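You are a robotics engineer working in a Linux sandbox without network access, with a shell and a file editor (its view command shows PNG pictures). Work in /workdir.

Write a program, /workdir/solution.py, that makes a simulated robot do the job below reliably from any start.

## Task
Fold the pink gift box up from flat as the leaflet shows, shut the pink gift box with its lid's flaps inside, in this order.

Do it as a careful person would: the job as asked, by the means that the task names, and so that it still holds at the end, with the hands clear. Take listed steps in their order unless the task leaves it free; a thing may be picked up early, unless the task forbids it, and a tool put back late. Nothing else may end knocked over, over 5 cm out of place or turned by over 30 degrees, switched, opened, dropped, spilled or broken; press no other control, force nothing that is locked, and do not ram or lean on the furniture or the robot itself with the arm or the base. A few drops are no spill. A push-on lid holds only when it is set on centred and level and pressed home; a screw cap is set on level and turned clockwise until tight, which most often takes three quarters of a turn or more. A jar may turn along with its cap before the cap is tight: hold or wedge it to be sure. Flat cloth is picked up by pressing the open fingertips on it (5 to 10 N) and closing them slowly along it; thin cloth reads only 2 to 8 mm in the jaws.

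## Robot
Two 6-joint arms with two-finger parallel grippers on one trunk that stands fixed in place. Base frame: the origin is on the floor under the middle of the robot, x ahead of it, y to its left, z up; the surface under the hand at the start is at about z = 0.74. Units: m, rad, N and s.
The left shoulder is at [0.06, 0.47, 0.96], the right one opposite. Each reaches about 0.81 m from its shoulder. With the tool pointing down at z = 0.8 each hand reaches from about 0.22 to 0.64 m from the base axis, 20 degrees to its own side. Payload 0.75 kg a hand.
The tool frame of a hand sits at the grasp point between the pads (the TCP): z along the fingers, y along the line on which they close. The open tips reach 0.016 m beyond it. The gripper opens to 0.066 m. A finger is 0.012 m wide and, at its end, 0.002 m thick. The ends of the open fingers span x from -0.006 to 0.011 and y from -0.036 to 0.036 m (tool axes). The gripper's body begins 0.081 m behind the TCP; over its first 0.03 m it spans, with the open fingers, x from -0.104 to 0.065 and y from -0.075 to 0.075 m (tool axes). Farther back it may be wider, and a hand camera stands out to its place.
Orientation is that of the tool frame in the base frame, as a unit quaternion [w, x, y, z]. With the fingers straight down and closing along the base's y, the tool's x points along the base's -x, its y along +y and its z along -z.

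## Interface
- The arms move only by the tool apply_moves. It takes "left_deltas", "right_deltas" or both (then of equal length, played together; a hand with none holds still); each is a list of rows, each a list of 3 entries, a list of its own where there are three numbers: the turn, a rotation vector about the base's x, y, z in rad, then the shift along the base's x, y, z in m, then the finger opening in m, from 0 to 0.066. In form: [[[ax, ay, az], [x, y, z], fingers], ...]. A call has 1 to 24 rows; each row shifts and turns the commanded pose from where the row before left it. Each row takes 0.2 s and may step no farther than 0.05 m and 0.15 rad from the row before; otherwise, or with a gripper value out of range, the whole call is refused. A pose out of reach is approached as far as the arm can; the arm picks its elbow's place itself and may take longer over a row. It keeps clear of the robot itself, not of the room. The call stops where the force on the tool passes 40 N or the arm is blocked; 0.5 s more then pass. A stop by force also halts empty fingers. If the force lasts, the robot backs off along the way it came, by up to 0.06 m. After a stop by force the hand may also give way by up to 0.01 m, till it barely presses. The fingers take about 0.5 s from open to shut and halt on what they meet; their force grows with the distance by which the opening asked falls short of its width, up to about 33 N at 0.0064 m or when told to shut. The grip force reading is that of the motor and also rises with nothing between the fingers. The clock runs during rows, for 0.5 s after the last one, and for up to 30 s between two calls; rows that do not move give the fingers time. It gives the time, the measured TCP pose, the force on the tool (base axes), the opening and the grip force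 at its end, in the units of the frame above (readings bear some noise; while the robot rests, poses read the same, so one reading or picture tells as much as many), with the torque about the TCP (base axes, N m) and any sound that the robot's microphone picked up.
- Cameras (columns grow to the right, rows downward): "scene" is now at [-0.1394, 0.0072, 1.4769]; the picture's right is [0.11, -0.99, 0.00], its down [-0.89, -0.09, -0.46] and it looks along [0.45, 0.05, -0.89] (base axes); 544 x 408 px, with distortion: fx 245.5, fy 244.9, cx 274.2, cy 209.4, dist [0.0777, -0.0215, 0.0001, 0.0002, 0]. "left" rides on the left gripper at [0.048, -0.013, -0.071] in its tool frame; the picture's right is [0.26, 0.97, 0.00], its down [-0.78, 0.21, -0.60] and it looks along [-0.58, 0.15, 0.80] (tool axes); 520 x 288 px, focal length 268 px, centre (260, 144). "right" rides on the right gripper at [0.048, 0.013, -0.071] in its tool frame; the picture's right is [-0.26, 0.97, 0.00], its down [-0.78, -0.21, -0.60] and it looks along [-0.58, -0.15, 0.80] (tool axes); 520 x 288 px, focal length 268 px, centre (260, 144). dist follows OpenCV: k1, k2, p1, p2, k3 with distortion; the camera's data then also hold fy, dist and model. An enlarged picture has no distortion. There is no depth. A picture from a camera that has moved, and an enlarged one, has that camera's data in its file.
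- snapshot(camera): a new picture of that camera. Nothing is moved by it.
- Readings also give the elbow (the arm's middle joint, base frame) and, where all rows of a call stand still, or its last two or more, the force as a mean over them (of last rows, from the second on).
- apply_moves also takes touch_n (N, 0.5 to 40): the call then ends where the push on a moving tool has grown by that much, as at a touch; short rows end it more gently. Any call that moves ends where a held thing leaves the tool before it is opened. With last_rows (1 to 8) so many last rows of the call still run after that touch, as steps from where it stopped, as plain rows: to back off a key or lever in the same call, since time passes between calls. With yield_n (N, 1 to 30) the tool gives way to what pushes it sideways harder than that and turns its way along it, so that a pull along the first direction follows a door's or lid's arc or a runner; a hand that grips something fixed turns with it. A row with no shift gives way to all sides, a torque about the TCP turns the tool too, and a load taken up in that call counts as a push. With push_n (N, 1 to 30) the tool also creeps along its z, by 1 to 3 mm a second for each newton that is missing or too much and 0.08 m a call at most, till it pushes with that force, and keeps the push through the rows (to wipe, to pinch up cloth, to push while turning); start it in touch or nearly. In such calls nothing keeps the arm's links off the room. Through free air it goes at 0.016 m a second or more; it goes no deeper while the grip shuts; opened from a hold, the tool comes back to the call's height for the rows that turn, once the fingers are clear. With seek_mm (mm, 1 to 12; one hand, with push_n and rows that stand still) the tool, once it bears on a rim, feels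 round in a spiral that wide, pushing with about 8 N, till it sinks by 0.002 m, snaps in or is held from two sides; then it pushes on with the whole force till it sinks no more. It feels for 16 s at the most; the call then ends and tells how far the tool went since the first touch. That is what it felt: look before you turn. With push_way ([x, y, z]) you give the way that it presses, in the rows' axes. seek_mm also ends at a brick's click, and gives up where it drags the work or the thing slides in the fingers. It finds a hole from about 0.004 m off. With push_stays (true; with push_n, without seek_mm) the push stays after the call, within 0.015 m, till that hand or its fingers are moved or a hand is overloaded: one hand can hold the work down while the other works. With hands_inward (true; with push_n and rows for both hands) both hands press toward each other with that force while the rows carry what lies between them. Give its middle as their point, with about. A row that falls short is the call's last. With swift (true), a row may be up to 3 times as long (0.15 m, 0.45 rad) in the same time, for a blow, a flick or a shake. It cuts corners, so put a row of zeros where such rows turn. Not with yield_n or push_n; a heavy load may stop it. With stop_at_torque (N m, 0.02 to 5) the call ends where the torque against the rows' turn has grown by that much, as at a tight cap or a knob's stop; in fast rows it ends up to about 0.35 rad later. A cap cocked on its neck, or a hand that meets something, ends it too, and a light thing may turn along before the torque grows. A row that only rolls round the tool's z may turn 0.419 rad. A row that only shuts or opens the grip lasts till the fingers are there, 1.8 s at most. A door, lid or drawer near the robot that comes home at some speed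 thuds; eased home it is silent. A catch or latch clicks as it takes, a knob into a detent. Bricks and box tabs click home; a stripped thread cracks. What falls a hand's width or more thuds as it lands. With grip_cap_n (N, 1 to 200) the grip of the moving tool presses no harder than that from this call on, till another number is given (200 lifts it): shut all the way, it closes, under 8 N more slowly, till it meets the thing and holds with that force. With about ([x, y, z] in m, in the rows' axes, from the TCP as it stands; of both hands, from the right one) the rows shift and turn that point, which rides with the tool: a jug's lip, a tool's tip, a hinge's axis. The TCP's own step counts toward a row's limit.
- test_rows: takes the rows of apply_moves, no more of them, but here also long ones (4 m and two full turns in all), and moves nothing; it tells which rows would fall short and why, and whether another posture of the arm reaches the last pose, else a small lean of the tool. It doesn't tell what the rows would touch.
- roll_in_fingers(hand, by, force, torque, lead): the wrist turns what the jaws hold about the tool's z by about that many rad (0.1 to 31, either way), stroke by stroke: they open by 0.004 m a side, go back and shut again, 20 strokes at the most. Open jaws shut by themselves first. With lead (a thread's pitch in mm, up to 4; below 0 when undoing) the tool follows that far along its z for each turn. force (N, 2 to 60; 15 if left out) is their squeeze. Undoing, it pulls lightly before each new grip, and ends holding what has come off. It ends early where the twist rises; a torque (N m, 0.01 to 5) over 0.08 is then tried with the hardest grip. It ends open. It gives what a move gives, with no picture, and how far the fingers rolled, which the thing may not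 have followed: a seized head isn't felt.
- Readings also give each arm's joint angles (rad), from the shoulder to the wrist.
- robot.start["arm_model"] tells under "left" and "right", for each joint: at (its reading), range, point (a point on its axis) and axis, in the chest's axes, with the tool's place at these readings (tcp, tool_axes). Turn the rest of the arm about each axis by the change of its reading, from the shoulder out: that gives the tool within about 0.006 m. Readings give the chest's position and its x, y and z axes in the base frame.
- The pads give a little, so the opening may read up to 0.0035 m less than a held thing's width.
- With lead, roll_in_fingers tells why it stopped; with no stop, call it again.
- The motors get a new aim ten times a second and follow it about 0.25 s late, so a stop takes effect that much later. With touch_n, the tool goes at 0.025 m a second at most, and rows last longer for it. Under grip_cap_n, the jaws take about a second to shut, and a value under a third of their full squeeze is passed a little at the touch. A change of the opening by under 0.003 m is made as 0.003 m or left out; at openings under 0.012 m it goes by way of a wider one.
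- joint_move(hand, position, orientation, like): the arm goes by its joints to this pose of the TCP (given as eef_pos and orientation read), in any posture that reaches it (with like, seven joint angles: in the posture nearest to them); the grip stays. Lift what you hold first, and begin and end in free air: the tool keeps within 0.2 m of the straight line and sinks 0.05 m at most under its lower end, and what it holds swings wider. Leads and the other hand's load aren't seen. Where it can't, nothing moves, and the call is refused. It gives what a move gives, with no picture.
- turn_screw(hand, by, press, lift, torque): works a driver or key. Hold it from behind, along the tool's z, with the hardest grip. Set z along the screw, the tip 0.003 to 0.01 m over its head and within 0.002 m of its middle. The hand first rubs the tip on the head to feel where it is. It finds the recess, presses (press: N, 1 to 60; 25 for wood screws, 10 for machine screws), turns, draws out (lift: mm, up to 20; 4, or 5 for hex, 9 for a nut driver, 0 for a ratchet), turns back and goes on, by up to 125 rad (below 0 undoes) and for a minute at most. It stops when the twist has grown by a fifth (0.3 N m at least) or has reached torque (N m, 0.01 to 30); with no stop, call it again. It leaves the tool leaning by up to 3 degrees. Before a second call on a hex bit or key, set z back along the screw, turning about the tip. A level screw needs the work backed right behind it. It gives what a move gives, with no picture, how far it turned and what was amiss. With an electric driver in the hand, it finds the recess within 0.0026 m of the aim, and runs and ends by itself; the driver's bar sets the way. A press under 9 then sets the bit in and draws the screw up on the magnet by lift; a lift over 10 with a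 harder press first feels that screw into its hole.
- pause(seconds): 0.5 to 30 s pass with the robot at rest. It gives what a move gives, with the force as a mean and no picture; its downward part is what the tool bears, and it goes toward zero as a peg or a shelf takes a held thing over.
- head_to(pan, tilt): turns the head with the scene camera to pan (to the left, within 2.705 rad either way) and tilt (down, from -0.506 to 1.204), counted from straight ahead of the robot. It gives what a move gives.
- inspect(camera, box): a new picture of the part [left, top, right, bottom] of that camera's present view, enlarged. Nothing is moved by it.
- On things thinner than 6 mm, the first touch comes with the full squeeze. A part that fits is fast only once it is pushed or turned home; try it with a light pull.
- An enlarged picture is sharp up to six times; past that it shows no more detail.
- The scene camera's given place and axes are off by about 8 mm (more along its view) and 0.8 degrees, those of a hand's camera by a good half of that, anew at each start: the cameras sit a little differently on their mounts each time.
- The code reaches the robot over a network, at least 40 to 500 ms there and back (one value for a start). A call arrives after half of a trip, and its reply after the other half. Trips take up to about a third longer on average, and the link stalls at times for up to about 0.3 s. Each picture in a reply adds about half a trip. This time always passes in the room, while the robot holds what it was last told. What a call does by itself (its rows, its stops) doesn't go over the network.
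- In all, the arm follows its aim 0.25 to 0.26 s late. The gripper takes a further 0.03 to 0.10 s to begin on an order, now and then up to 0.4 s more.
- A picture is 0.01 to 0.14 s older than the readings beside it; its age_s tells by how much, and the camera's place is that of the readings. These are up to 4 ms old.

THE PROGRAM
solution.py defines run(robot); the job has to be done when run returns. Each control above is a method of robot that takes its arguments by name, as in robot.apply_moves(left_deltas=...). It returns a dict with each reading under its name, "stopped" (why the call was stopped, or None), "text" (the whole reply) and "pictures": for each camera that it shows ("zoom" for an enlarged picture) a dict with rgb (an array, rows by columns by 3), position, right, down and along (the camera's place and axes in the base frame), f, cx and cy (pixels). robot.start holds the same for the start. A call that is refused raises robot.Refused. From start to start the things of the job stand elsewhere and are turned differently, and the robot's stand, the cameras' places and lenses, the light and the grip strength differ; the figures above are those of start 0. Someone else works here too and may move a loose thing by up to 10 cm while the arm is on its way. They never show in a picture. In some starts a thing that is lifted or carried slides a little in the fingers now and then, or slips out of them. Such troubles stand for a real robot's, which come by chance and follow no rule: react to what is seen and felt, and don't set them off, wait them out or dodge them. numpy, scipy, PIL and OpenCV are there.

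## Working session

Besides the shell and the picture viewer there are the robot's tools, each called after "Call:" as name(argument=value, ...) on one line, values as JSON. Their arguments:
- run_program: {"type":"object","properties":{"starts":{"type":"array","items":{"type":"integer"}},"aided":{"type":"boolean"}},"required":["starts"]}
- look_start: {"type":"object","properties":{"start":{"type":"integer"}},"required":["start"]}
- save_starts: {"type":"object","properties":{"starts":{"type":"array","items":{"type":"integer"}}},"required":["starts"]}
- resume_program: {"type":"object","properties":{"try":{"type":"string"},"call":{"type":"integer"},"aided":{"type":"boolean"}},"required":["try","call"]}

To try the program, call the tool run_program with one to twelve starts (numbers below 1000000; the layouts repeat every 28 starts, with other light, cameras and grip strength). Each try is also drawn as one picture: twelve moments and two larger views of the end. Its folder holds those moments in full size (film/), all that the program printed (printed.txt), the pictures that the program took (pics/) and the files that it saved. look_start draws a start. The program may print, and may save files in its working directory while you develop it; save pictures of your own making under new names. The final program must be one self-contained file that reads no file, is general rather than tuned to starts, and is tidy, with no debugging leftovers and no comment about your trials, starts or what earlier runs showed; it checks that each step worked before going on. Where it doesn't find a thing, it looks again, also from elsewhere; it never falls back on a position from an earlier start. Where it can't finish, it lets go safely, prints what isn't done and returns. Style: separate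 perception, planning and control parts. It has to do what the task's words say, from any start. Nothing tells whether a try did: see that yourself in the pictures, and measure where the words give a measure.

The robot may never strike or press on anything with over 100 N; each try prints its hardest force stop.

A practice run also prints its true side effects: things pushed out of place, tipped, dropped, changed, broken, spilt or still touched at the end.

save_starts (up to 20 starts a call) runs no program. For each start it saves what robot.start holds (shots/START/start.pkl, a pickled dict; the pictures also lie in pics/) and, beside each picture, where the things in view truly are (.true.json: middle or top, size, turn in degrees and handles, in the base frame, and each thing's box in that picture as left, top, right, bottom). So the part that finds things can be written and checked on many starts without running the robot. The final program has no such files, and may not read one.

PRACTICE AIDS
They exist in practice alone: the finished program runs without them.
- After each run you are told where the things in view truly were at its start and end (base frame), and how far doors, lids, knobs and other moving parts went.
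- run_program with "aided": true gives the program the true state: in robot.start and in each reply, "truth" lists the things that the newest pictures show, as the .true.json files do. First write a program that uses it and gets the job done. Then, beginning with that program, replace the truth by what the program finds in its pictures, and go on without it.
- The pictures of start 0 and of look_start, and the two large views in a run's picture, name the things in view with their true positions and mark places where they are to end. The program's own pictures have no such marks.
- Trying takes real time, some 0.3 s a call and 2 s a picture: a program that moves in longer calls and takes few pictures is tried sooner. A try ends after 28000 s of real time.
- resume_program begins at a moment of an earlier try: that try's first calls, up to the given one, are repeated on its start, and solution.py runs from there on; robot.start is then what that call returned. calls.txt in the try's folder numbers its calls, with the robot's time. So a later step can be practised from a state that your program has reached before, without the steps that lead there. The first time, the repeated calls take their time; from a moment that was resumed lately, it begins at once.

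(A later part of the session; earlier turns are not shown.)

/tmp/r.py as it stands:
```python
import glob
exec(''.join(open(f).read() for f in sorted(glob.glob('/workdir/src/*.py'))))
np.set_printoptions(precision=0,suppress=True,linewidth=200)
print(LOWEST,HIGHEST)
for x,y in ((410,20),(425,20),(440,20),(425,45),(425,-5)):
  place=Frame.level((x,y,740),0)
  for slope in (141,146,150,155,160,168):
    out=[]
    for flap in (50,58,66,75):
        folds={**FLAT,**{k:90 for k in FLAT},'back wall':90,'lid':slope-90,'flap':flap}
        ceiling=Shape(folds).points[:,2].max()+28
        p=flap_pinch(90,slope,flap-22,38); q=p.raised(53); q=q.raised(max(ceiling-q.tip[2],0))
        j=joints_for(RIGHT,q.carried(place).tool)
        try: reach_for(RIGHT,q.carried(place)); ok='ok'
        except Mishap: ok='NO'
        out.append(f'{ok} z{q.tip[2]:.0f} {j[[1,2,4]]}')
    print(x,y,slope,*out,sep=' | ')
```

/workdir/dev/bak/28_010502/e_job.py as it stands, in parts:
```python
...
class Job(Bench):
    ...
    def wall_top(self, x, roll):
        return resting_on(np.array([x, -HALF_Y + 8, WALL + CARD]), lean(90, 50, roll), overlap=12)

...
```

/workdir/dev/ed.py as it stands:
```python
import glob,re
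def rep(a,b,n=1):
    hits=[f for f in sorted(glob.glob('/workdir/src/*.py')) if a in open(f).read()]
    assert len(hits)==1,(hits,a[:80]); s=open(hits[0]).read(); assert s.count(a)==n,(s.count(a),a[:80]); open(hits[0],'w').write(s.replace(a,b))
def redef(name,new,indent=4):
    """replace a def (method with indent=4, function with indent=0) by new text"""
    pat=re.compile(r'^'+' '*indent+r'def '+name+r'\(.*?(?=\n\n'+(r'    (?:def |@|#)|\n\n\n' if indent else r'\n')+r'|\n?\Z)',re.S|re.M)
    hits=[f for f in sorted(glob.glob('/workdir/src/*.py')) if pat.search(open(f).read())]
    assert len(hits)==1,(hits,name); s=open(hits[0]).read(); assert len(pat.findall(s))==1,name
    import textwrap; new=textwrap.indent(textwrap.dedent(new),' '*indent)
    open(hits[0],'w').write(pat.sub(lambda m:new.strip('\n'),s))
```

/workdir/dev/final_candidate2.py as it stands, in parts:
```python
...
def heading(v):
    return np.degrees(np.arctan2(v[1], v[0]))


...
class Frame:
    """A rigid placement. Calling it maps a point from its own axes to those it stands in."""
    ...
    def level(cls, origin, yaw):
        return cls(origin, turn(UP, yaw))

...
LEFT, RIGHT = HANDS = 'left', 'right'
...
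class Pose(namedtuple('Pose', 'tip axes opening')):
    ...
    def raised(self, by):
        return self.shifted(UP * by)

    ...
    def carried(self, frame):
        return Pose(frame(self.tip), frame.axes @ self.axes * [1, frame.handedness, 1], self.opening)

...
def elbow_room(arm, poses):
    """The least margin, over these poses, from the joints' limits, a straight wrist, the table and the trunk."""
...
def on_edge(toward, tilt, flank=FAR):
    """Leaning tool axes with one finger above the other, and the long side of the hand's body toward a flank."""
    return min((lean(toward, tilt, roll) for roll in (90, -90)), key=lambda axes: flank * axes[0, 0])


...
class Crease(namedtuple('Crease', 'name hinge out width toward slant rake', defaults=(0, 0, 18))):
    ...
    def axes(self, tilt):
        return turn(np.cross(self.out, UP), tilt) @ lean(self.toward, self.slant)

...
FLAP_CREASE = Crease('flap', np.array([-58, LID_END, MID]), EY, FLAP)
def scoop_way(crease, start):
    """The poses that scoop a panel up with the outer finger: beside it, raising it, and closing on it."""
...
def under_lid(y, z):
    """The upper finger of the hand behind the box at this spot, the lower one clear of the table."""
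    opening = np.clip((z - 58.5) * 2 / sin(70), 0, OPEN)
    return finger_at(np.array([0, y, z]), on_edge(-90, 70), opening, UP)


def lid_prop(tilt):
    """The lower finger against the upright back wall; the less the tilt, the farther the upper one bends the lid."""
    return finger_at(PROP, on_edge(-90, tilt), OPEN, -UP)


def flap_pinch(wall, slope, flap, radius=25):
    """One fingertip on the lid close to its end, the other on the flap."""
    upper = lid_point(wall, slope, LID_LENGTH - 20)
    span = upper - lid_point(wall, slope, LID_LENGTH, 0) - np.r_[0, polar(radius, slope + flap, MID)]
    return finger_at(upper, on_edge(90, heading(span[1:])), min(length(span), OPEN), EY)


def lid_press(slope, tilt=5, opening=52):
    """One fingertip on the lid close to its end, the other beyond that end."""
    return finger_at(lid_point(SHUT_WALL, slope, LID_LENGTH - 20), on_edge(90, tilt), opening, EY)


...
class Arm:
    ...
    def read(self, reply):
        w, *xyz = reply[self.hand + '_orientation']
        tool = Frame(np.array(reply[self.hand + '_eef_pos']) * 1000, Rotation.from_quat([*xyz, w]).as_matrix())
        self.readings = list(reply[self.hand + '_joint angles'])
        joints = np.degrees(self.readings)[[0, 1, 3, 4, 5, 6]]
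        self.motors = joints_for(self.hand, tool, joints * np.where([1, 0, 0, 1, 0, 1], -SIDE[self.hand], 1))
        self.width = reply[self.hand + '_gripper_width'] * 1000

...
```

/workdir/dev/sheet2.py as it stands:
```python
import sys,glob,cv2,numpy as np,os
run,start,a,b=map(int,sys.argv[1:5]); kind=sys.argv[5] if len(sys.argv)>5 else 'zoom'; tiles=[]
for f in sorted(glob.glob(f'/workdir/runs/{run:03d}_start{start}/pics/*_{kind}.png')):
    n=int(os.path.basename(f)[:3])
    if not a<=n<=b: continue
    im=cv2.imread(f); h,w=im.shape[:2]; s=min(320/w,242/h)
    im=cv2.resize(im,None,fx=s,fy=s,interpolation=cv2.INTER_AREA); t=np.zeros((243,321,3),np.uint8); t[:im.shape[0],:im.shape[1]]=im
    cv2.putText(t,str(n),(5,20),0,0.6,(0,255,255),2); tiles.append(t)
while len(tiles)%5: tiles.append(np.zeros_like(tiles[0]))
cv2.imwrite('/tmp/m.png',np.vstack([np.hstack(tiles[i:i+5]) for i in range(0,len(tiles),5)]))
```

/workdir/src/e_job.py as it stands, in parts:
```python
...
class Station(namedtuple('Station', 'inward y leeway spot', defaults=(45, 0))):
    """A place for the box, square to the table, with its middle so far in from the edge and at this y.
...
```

```bash
cd /workdir; sed -i "s/\*\*{k:90 for k in FLAT}/**{k:90 for k in FLAT if k!='base'}/" /tmp/r.py; sed -i 's/^print(LOWEST,HIGHEST)/print(FLAT)/' /tmp/r.py; python3 /tmp/r.py; grep -h -A3 "== shutting" runs/09[2-9]*/out.txt | grep -c MISHAP; grep -h "flap=" runs/099*/out.txt | cut -c1-100
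```

```text
{'base': 0.0, 'front wall': 0.0, 'wall top': 0.0, 'inner wall': 0.0, 'back wall': 0.0, 'lid': 0.0, 'flap': 0.0, 'near side': 0.0, 'near front ear': 0.0, 'near back ear': 0.0, 'near tab': 0.0, 'near wing': 0.0, 'far side': 0.0, 'far front ear': 0.0, 'far back ear': 0.0, 'far tab': 0.0, 'far wing': 0.0}
410 | 20 | 141 | NO z186 [ 64.  11. 122.] | NO z184 [ 63.  11. 118.] | NO z181 [ 63.  11. 114.] | ok z178 [ 60.  16. 107.]
410 | 20 | 146 | NO z175 [ 64.  11. 117.] | ok z173 [ 63.  11. 114.] | ok z170 [ 55.  26. 102.] | ok z167 [47. 43. 90.]
410 | 20 | 150 | ok z166 [ 64.  11. 114.] | ok z163 [ 55.  29. 101.] | ok z161 [48. 43. 91.] | ok z158 [42. 53. 81.]
410 | 20 | 155 | ok z154 [53. 35. 98.] | ok z152 [47. 46. 88.] | ok z149 [42. 55. 80.] | ok z146 [38. 63. 71.]
410 | 20 | 160 | ok z142 [46. 49. 86.] | ok z139 [42. 57. 78.] | ok z137 [39. 64. 71.] | ok z134 [36. 71. 63.]
410 | 20 | 168 | ok z121 [40. 64. 71.] | ok z119 [37. 70. 64.] | ok z116 [35. 76. 58.] | ok z114 [34. 81. 51.]
425 | 20 | 141 | NO z186 [ 64.  11. 121.] | NO z184 [ 63.  11. 118.] | NO z181 [ 63.  11. 114.] | ok z178 [ 62.  11. 109.]
425 | 20 | 146 | NO z175 [ 64.  11. 117.] | NO z173 [ 63.  11. 113.] | ok z170 [ 63.  11. 110.] | ok z167 [51. 35. 93.]
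425 | 20 | 150 | NO z166 [ 64.  11. 114.] | ok z163 [ 64.  11. 110.] | ok z161 [52. 35. 94.] | ok z158 [45. 48. 83.]
425 | 20 | 155 | ok z154 [ 58.  24. 103.] | ok z152 [50. 40. 91.] | ok z149 [45. 50. 82.] | ok z146 [41. 58. 73.]
425 | 20 | 160 | ok z142 [49. 43. 89.] | ok z139 [45. 52. 80.] | ok z137 [41. 60. 73.] | ok z134 [38. 67. 65.]
425 | 20 | 168 | ok z121 [43. 60. 73.] | ok z119 [40. 66. 66.] | ok z116 [37. 72. 60.] | ok z114 [36. 77. 53.]
440 | 20 | 141 | NO z186 [ 64.  11. 121.] | NO z184 [ 64.  11. 117.] | NO z181 [ 63.  11. 113.] | NO z178 [ 63.  11. 109.]
440 | 20 | 146 | NO z175 [ 64.  11. 117.] | NO z173 [ 64.  11. 113.] | NO z170 [ 63.  11. 109.] | ok z167 [57. 24. 98.]
440 | 20 | 150 | NO z166 [ 64.  11. 113.] | ok z163 [ 64.  11. 110.] | ok z161 [57. 24. 99.] | ok z158 [49. 41. 86.]
440 | 20 | 155 | ok z154 [ 65.  11. 109.] | ok z152 [55. 31. 95.] | ok z149 [48. 44. 85.] | ok z146 [44. 53. 76.]
440 | 20 | 160 | ok z142 [53. 36. 92.] | ok z139 [48. 47. 83.] | ok z137 [44. 55. 75.] | ok z134 [40. 62. 67.]
440 | 20 | 168 | ok z121 [45. 55. 75.] | ok z119 [42. 62. 68.] | ok z116 [40. 68. 62.] | ok z114 [38. 73. 55.]
425 | 45 | 141 | NO z186 [ 64.  11. 121.] | NO z184 [ 64.  11. 117.] | NO z181 [ 63.  11. 113.] | NO z178 [ 63.  11. 109.]
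425 | 45 | 146 | NO z175 [ 64.  11. 117.] | NO z173 [ 64.  11. 113.] | NO z170 [ 64.  11. 109.] | ok z167 [ 63.  11. 105.]
425 | 45 | 150 | NO z166 [ 65.  11. 113.] | NO z163 [ 64.  11. 110.] | ok z161 [ 64.  11. 106.] | ok z158 [53. 34. 89.]
425 | 45 | 155 | NO z154 [ 65.  11. 109.] | ok z152 [ 63.  14. 104.] | ok z149 [52. 37. 88.] | ok z146 [46. 49. 77.]
425 | 45 | 160 | ok z142 [58. 26. 97.] | ok z139 [51. 41. 85.] | ok z137 [46. 51. 77.] | ok z134 [42. 59. 68.]
425 | 45 | 168 | ok z121 [47. 51. 77.] | ok z119 [44. 58. 69.] | ok z116 [41. 65. 62.] | ok z114 [39. 71. 55.]
425 | -5 | 141 | NO z186 [ 64.  11. 121.] | NO z184 [ 63.  11. 118.] | ok z181 [ 62.  11. 114.] | ok z178 [51. 32. 99.]
425 | -5 | 146 | NO z175 [ 64.  11. 117.] | ok z173 [ 61.  15. 112.] | ok z170 [50. 37. 97.] | ok z167 [44. 48. 87.]
425 | -5 | 150 | ok z166 [ 59.  21. 109.] | ok z163 [50. 38. 97.] | ok z161 [45. 48. 88.] | ok z158 [40. 57. 79.]
425 | -5 | 155 | ok z154 [49. 43. 94.] | ok z152 [44. 51. 86.] | ok z149 [40. 59. 78.] | ok z146 [37. 66. 70.]
425 | -5 | 160 | ok z142 [43. 54. 84.] | ok z139 [40. 61. 76.] | ok z137 [37. 67. 70.] | ok z134 [34. 73. 62.]
425 | -5 | 168 | ok z121 [38. 67. 70.] | ok z119 [36. 73. 63.] | ok z116 [34. 78. 57.] | ok z114 [33. 83. 52.]
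0
478  seen 355 -92 1.3   flap=64 IW=98(saw 89) WT=81(saw 98) NFE=90(saw 84) FFE=90(saw 82)
579  seen 418 8 -1.6   flap=85 lid=94 NBE=89(saw 83) WT=92(saw 98) NFE=90(saw 84) BW=87 FFE=90(saw 8
498  seen 346 -92 -0.9   flap=64 NFE=90(saw 84) IW=88(saw 27) WT=92(saw 108) FFE=90(saw 83)
597  seen 416 -4 -1.6   flap=86(saw 63) lid=94 NFE=90(saw 84) IW=87(saw 27) WT=92(saw 108) BW=87 NBE
456  seen 353 92 -0.0   flap=63 IW=98(saw 90) WT=81(saw 90)
553  seen 414 -7 0.9   flap=85(saw 63) lid=94 NBE=89(saw 84) BW=87 FBE=89(saw 84)
530  seen 349 -91 -0.3   flap=63 IW=99(saw 103)
591  seen 417 20 0.3   flap=60 IW=87(saw 103) WT=92(saw 76) lid=61 NBE=90(saw 83) BW=91 FBE=90(saw 8
627  seen 417 11 -0.6   flap=86 IW=88(saw 103) WT=92(saw 76) lid=94 NBE=89(saw 83) BW=87 FBE=89(saw 
479  seen 352 -87 -0.6   flap=64 IW=97(saw 90) WT=82(saw 89)
579  seen 418 8 -1.3   flap=85 lid=94 NBE=90(saw 83) BW=87 FBE=90(saw 83)
505  seen 347 -95 -1.3   flap=64
602  seen 418 3 -0.6   flap=85 lid=94 NBE=89(saw 84) BW=87 FBE=89(saw 83) FS=89(saw 95)
```

```bash
cd /workdir; cat > /tmp/r.py <<'E'
import glob
exec(''.join(open(f).read() for f in sorted(glob.glob('/workdir/src/*.py'))))
np.set_printoptions(precision=0,suppress=True,linewidth=200)
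class A:
    def __init__(s,h): s.hand=h; s.offsets=np.zeros(6)
L,R=A(LEFT),A(RIGHT)
for x in (405,420,440):
 for y in (20,5,-10,-25):
  place=Frame.level((x,y,740),0); room=lambda a,ps: round(elbow_room(a,[p.carried(place) for p in ps]))
  lid=[room(L,[under_lid(yy,z)]) for yy,z in ((270,120),(265,60),(205,60),(170,115),(95,98),(78,90))]+[room(L,[lid_prop(t)]) for t in (70,50,39)]
  out=[]
  for slope,flap in ((143,58),(146,60),(150,63),(155,63)):
    p=flap_pinch(90,slope,flap-22,38); out.append([room(R,[p.raised(h)]) for h in (53,15)]+[room(R,[p.raised(53)._replace(axes=on_edge(90,12))])])
  print(x,y,'LID',lid,'top',room(R,[wall_top(),wall_top().raised(100)]),'pinch',*out,'press',room(R,[lid_press(171).raised(100)]),room(R,[lid_press(168).raised(50)]))
print([round(heading(flap_pinch(90,s,f-22,38).axes[1:,2])+90) for s,f in ((143,58),(146,60),(150,63),(155,63))])
E
python3 /tmp/r.py; grep -h "LID_STATION" dev/bak/*/e_job.py | grep "=" | sort | uniq -c
```

```text
405 20 LID [40, 9, 9, 35, 18, 10, 9, 30, 25] top 11 pinch [-18, -18, 30] [-18, -2, 32] [12, 18, 35] [25, 29, 38] press 29 34
405 5 LID [40, 9, 9, 35, 18, 10, 9, 29, 25] top 11 pinch [-18, -11, 34] [1, 10, 36] [19, 24, 39] [30, 34, 42] press 34 38
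405 -10 LID [40, 9, 9, 35, 18, 10, 9, 28, 25] top 11 pinch [-6, 6, 39] [12, 18, 41] [25, 30, 43] [35, 39, 46] press 39 43
405 -25 LID [40, 9, 9, 35, 18, 10, 9, 28, 25] top 11 pinch [7, 15, 43] [19, 24, 44] [31, 35, 47] [39, 43, 49] press 41 46
420 20 LID [40, 9, 9, 35, 18, 10, 9, 31, 27] top 11 pinch [-18, -18, 25] [-18, -18, 27] [4, 11, 30] [19, 24, 33] press 25 29
420 5 LID [40, 9, 9, 35, 18, 10, 9, 30, 27] top 11 pinch [-18, -18, 30] [-18, 2, 32] [13, 19, 35] [25, 30, 38] press 30 34
420 -10 LID [40, 9, 9, 35, 18, 10, 9, 29, 26] top 11 pinch [-18, -5, 35] [4, 12, 37] [20, 25, 39] [31, 34, 42] press 34 39
420 -25 LID [40, 9, 9, 35, 18, 10, 9, 29, 26] top 11 pinch [-2, 8, 39] [13, 19, 41] [26, 30, 43] [35, 39, 45] press 39 43
440 20 LID [40, 9, 9, 35, 18, 10, 9, 33, 29] top 11 pinch [-18, -18, 17] [-18, -18, 20] [-18, 0, 24] [11, 16, 27] press 17 23
440 5 LID [40, 9, 9, 35, 18, 10, 9, 32, 29] top 11 pinch [-18, -18, 23] [-18, -18, 26] [2, 10, 29] [18, 23, 32] press 23 28
440 -10 LID [40, 9, 9, 35, 18, 10, 9, 31, 29] top 11 pinch [-18, -18, 28] [-18, 0, 31] [12, 18, 33] [24, 28, 36] press 28 33
440 -25 LID [40, 9, 9, 35, 18, 10, 9, 30, 29] top 11 pinch [-18, -7, 33] [2, 11, 35] [19, 24, 37] [29, 33, 40] press 33 37
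[-13, -9, -3, 2]
     20         self.bring(*LID_STATION, slack=3)
      4         self.bring(LID_STATION, slack=3)
      4 FRONT_STATION, BACK_STATION, LID_STATION = Station(98, -42), Station(62, 78), Station(98, 20)
     19 FRONT_STATION, FLAP_STATION, BACK_STATION, LID_STATION = (98, -42), (36, -90, 0), (62, 78), (98, 20)
      1 FRONT_STATION, FLAP_STATION, BACK_STATION, LID_STATION = (98, -42), (36, -90, 0), (70, 70), (98, 20)
```

```bash
cd /workdir; python3 - <<'E'
exec(open('/workdir/dev/ed.py').read())
rep('Station(62, 78), Station(98, 20)','Station(62, 78), Station(98, -15)')
E
python3 dev/sheet2.py 98 113 488 560
```

```text
(no output)
```

View /tmp/m.png

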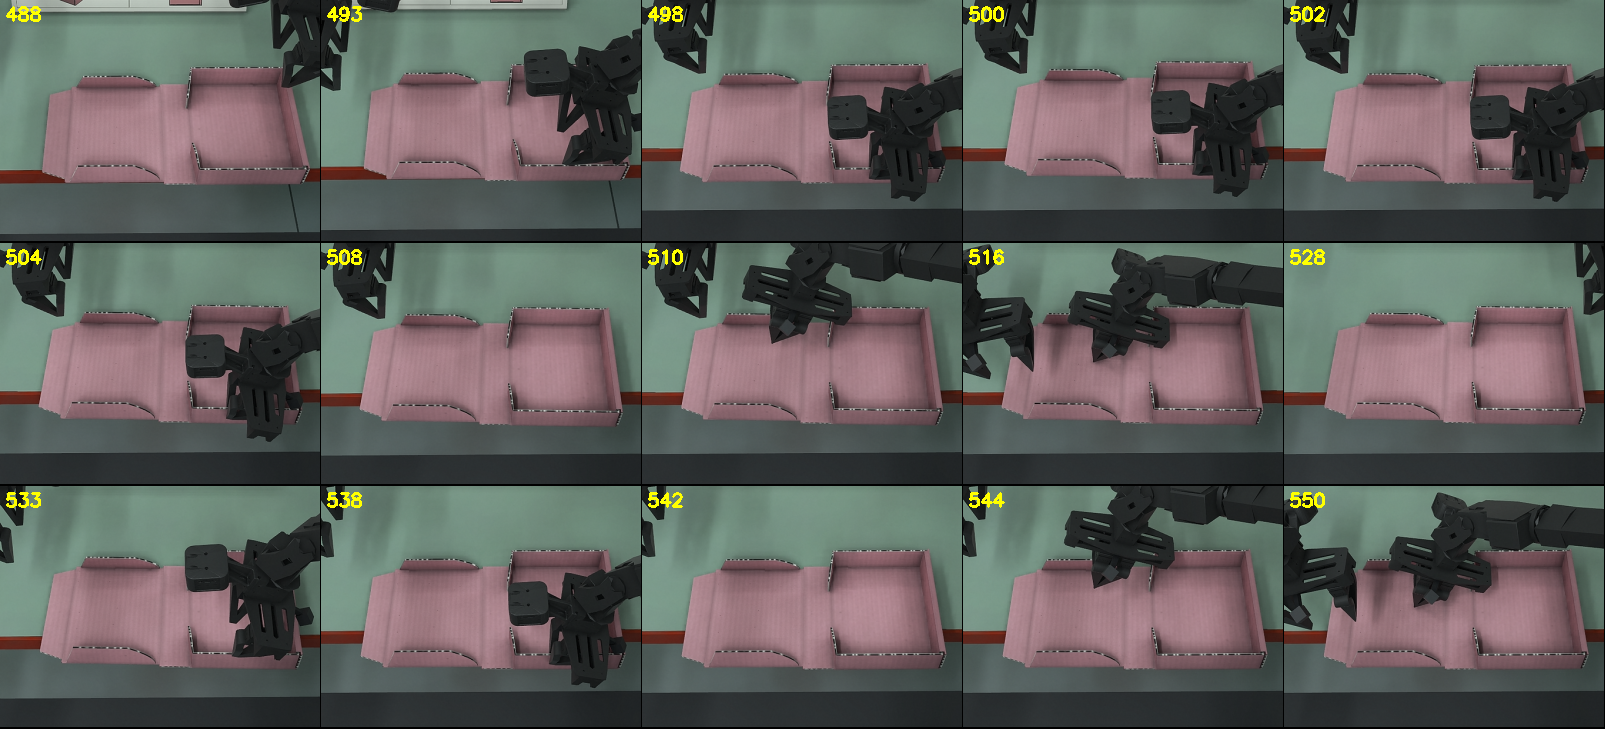

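```bash
cd /workdir; grep -n "flap\|^TRUNK\|^HAND_BODY\|^LID_END\|^FLAP\|TIP_HALF" src/a_geometry.py; grep -n "def table_edge" -A22 src/b_vision.py; grep -h " cal " runs/09[269]*/out.txt | sed 's/.*edge/edge/' | tr '\n' ';'; cat > /tmp/r.py <<'E'
import glob
exec(''.join(open(f).read() for f in sorted(glob.glob('/workdir/src/*.py'))))
class A:
    def __init__(s,h): s.hand=h; s.offsets=np.zeros(6)
L=A(LEFT)
for edge in (255,265,275,290,320):
  for inward in (36,31,26):
    place=Frame.level((edge+inward,-90,740),0); out=[]
    for sl in (0,-5,-10,-15,-20):
        o=FLAP_CREASE._replace(slant=sl); beside,rising,_=scoop_way(o,0)
        out.append(round(elbow_room(L,[p.carried(place) for p in [beside, beside.raised(50), *rising[::3], *map(o.grip, (90, 105, 120, 135))]])))
    print(edge,inward,out,round(beside.lowest))
E
python3 /tmp/r.py
```

```text
99:LID_END = LID_START + LID_LENGTH
133:        Panel('flap', 'lid', band(82.2, LID_END, 70.6, LID_END + FLAP))]
175:TIP_HALF_WIDTH, OPEN = 4.9, 66.0
176:HAND_BODY = np.array([(x, side * y, z) for x, y in ((-104, 22), (0, 75), (65, 28)) for side in (-1, 1)
178:TRUNK = 177.0  # the robot lets no part of a hand come nearer than this x
269:def table_edge(view, z):
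270-    """How far ahead of the robot the table begins, from the upper border of its red rim."""
271-    rim = cv2.morphologyEx(view.rim.astype(np.uint8), cv2.MORPH_OPEN, np.ones((3, 9), np.uint8))
272-    columns = np.flatnonzero(rim.any(0))
273-    if len(columns) < 40:
274-        raise Mishap("the table's edge is not in sight")
275-    return float(np.median(view.on_level(np.c_[columns, rim.argmax(0)[columns] - 0.5], z)[:, 0]))
276-
277-
278-def fingertip_corners(views, hand):
279-    """The four corners of the open fingertips, in the pictures of that hand's own camera."""
280-    grey = np.percentile([view.grey for view in views], 85, axis=0)
281-    zoom, width = 3, grey.shape[1]
282-    grey = cv2.resize(grey, None, fx=zoom, fy=zoom, interpolation=cv2.INTER_CUBIC)[:, ::SIDE[hand]]
283-    corners = []
284-    for (left, right, top, bottom), ways in (((110, 225, 20, 135), ((1, -1), (1, 0.3))),
285-                                             ((300, 410, 65, 175), ((0, -1), (-1, -0.1)))):
286-        part = grey[zoom * top:zoom * bottom, zoom * left:zoom * right]
287-        dark = part < 0.55 * np.percentile(part, 10) + 0.45 * np.percentile(part, 65)
288-        finger = largest_patch(cv2.morphologyEx(dark.astype(np.uint8), cv2.MORPH_OPEN, disc(2)))
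289-        corners += [(finger[np.argsort(finger @ way)[-5:]].mean(0) - 1) / zoom + (left, top) for way in ways]
290-    return np.array(corners) if hand == LEFT else np.array(corners) * [-1, 1] + [width - 1, 0]
291-
edge 318 469 -3;edge 316 486 -21;edge 322 471 -48;edge 328 488 -52;edge 319 471 -111;edge 317 470 -6;edge 319 452 -12;edge 269 430 -38;edge 318 474 -49;edge 315 458 -59;edge 323 473 -49;edge 317 443 -12;edge 314 449 48;edge 312 440 -0;edge 318 469 -2;edge 268 430 -38;edge 318 469 -3;edge 317 486 -21;edge 321 485 -81;edge 322 471 -48;edge 322 493 -43;edge 318 452 -11;255 36 [-3, 6, 15, 15, 13] -17
255 31 [-8, 1, 10, 15, 13] -17
255 26 [-13, -4, 5, 15, 13] -17
265 36 [5, 12, 16, 15, 13] -17
265 31 [2, 11, 16, 15, 13] -17
265 26 [-3, 6, 15, 15, 13] -17
275 36 [6, 13, 16, 15, 13] -17
275 31 [5, 12, 16, 15, 13] -17
275 26 [5, 12, 16, 15, 13] -17
290 36 [7, 14, 16, 14, 11] -17
290 31 [7, 14, 16, 14, 12] -17
290 26 [6, 13, 16, 15, 12] -17
320 36 [10, 17, 14, 11, 7] -17
320 31 [10, 17, 14, 11, 8] -17
320 26 [9, 16, 15, 12, 9] -17
```

```bash
cd /workdir && grep -n "_STATION" src/*.py && wc -l src/*.py && cat dev/mk
```

```text
src/e_job.py:338:FLAP_STATION = Station(36, -90, leeway=0, spot=LID_END + FLAP)
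src/e_job.py:339:FRONT_STATION, BACK_STATION, LID_STATION = Station(98, -42), Station(62, 78), Station(98, -15)
src/e_job.py:449:        self.bring(FRONT_STATION, slack=3)
src/e_job.py:508:        self.bring(FRONT_STATION, slack=3)
src/e_job.py:580:        self.bring(FLAP_STATION)
src/e_job.py:588:        self.bring(BACK_STATION, slack=3)
src/e_job.py:671:        self.bring(LID_STATION, slack=3)
  207 src/a_geometry.py
  388 src/b_vision.py
  268 src/c_planning.py
  202 src/d_control.py
  751 src/e_job.py
 1816 total
#!/usr/bin/env python3
"""mk [final] [until=..] [watch=a,b] [from=RUN:START:CALL,...]"""
import sys,glob,pickle,shutil,time
a=dict(x.split('=') if '=' in x else (x,1) for x in sys.argv[1:]); s=''.join(open(f).read() for f in sorted(glob.glob('/workdir/src/*.py')))
shutil.copytree('/workdir/src',time.strftime('/workdir/dev/bak/%d_%H%M%S'))
if 'final' not in a:
    S=[]
    for spec in filter(None,a.get('from','').split(',')):
        r,i,n=map(int,spec.split(':')); L=pickle.load(open(f'/workdir/runs/{r:03d}_start{i}/log.pkl','rb')); e=[e for e in L if e['n']==n][0]
        prev=[x['r'] for x in L if x['n']<=n and 'left_eef_pos' in x['r']][-1]
        S.append((n,e['check'],prev,list(map(float,e['pic']['position']))))
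    s+=f"\nSTATES={S!r}\nUNTIL={a.get('until')!r}\nWATCH={[w for w in a.get('watch','').split(',') if w]!r}\n"+open('/workdir/dev/wrap.py').read()+(open('/workdir/dev/'+a['x']).read() if 'x' in a else '')
compile(s,'solution.py','exec'); open('/workdir/solution.py','w').write(s)
```

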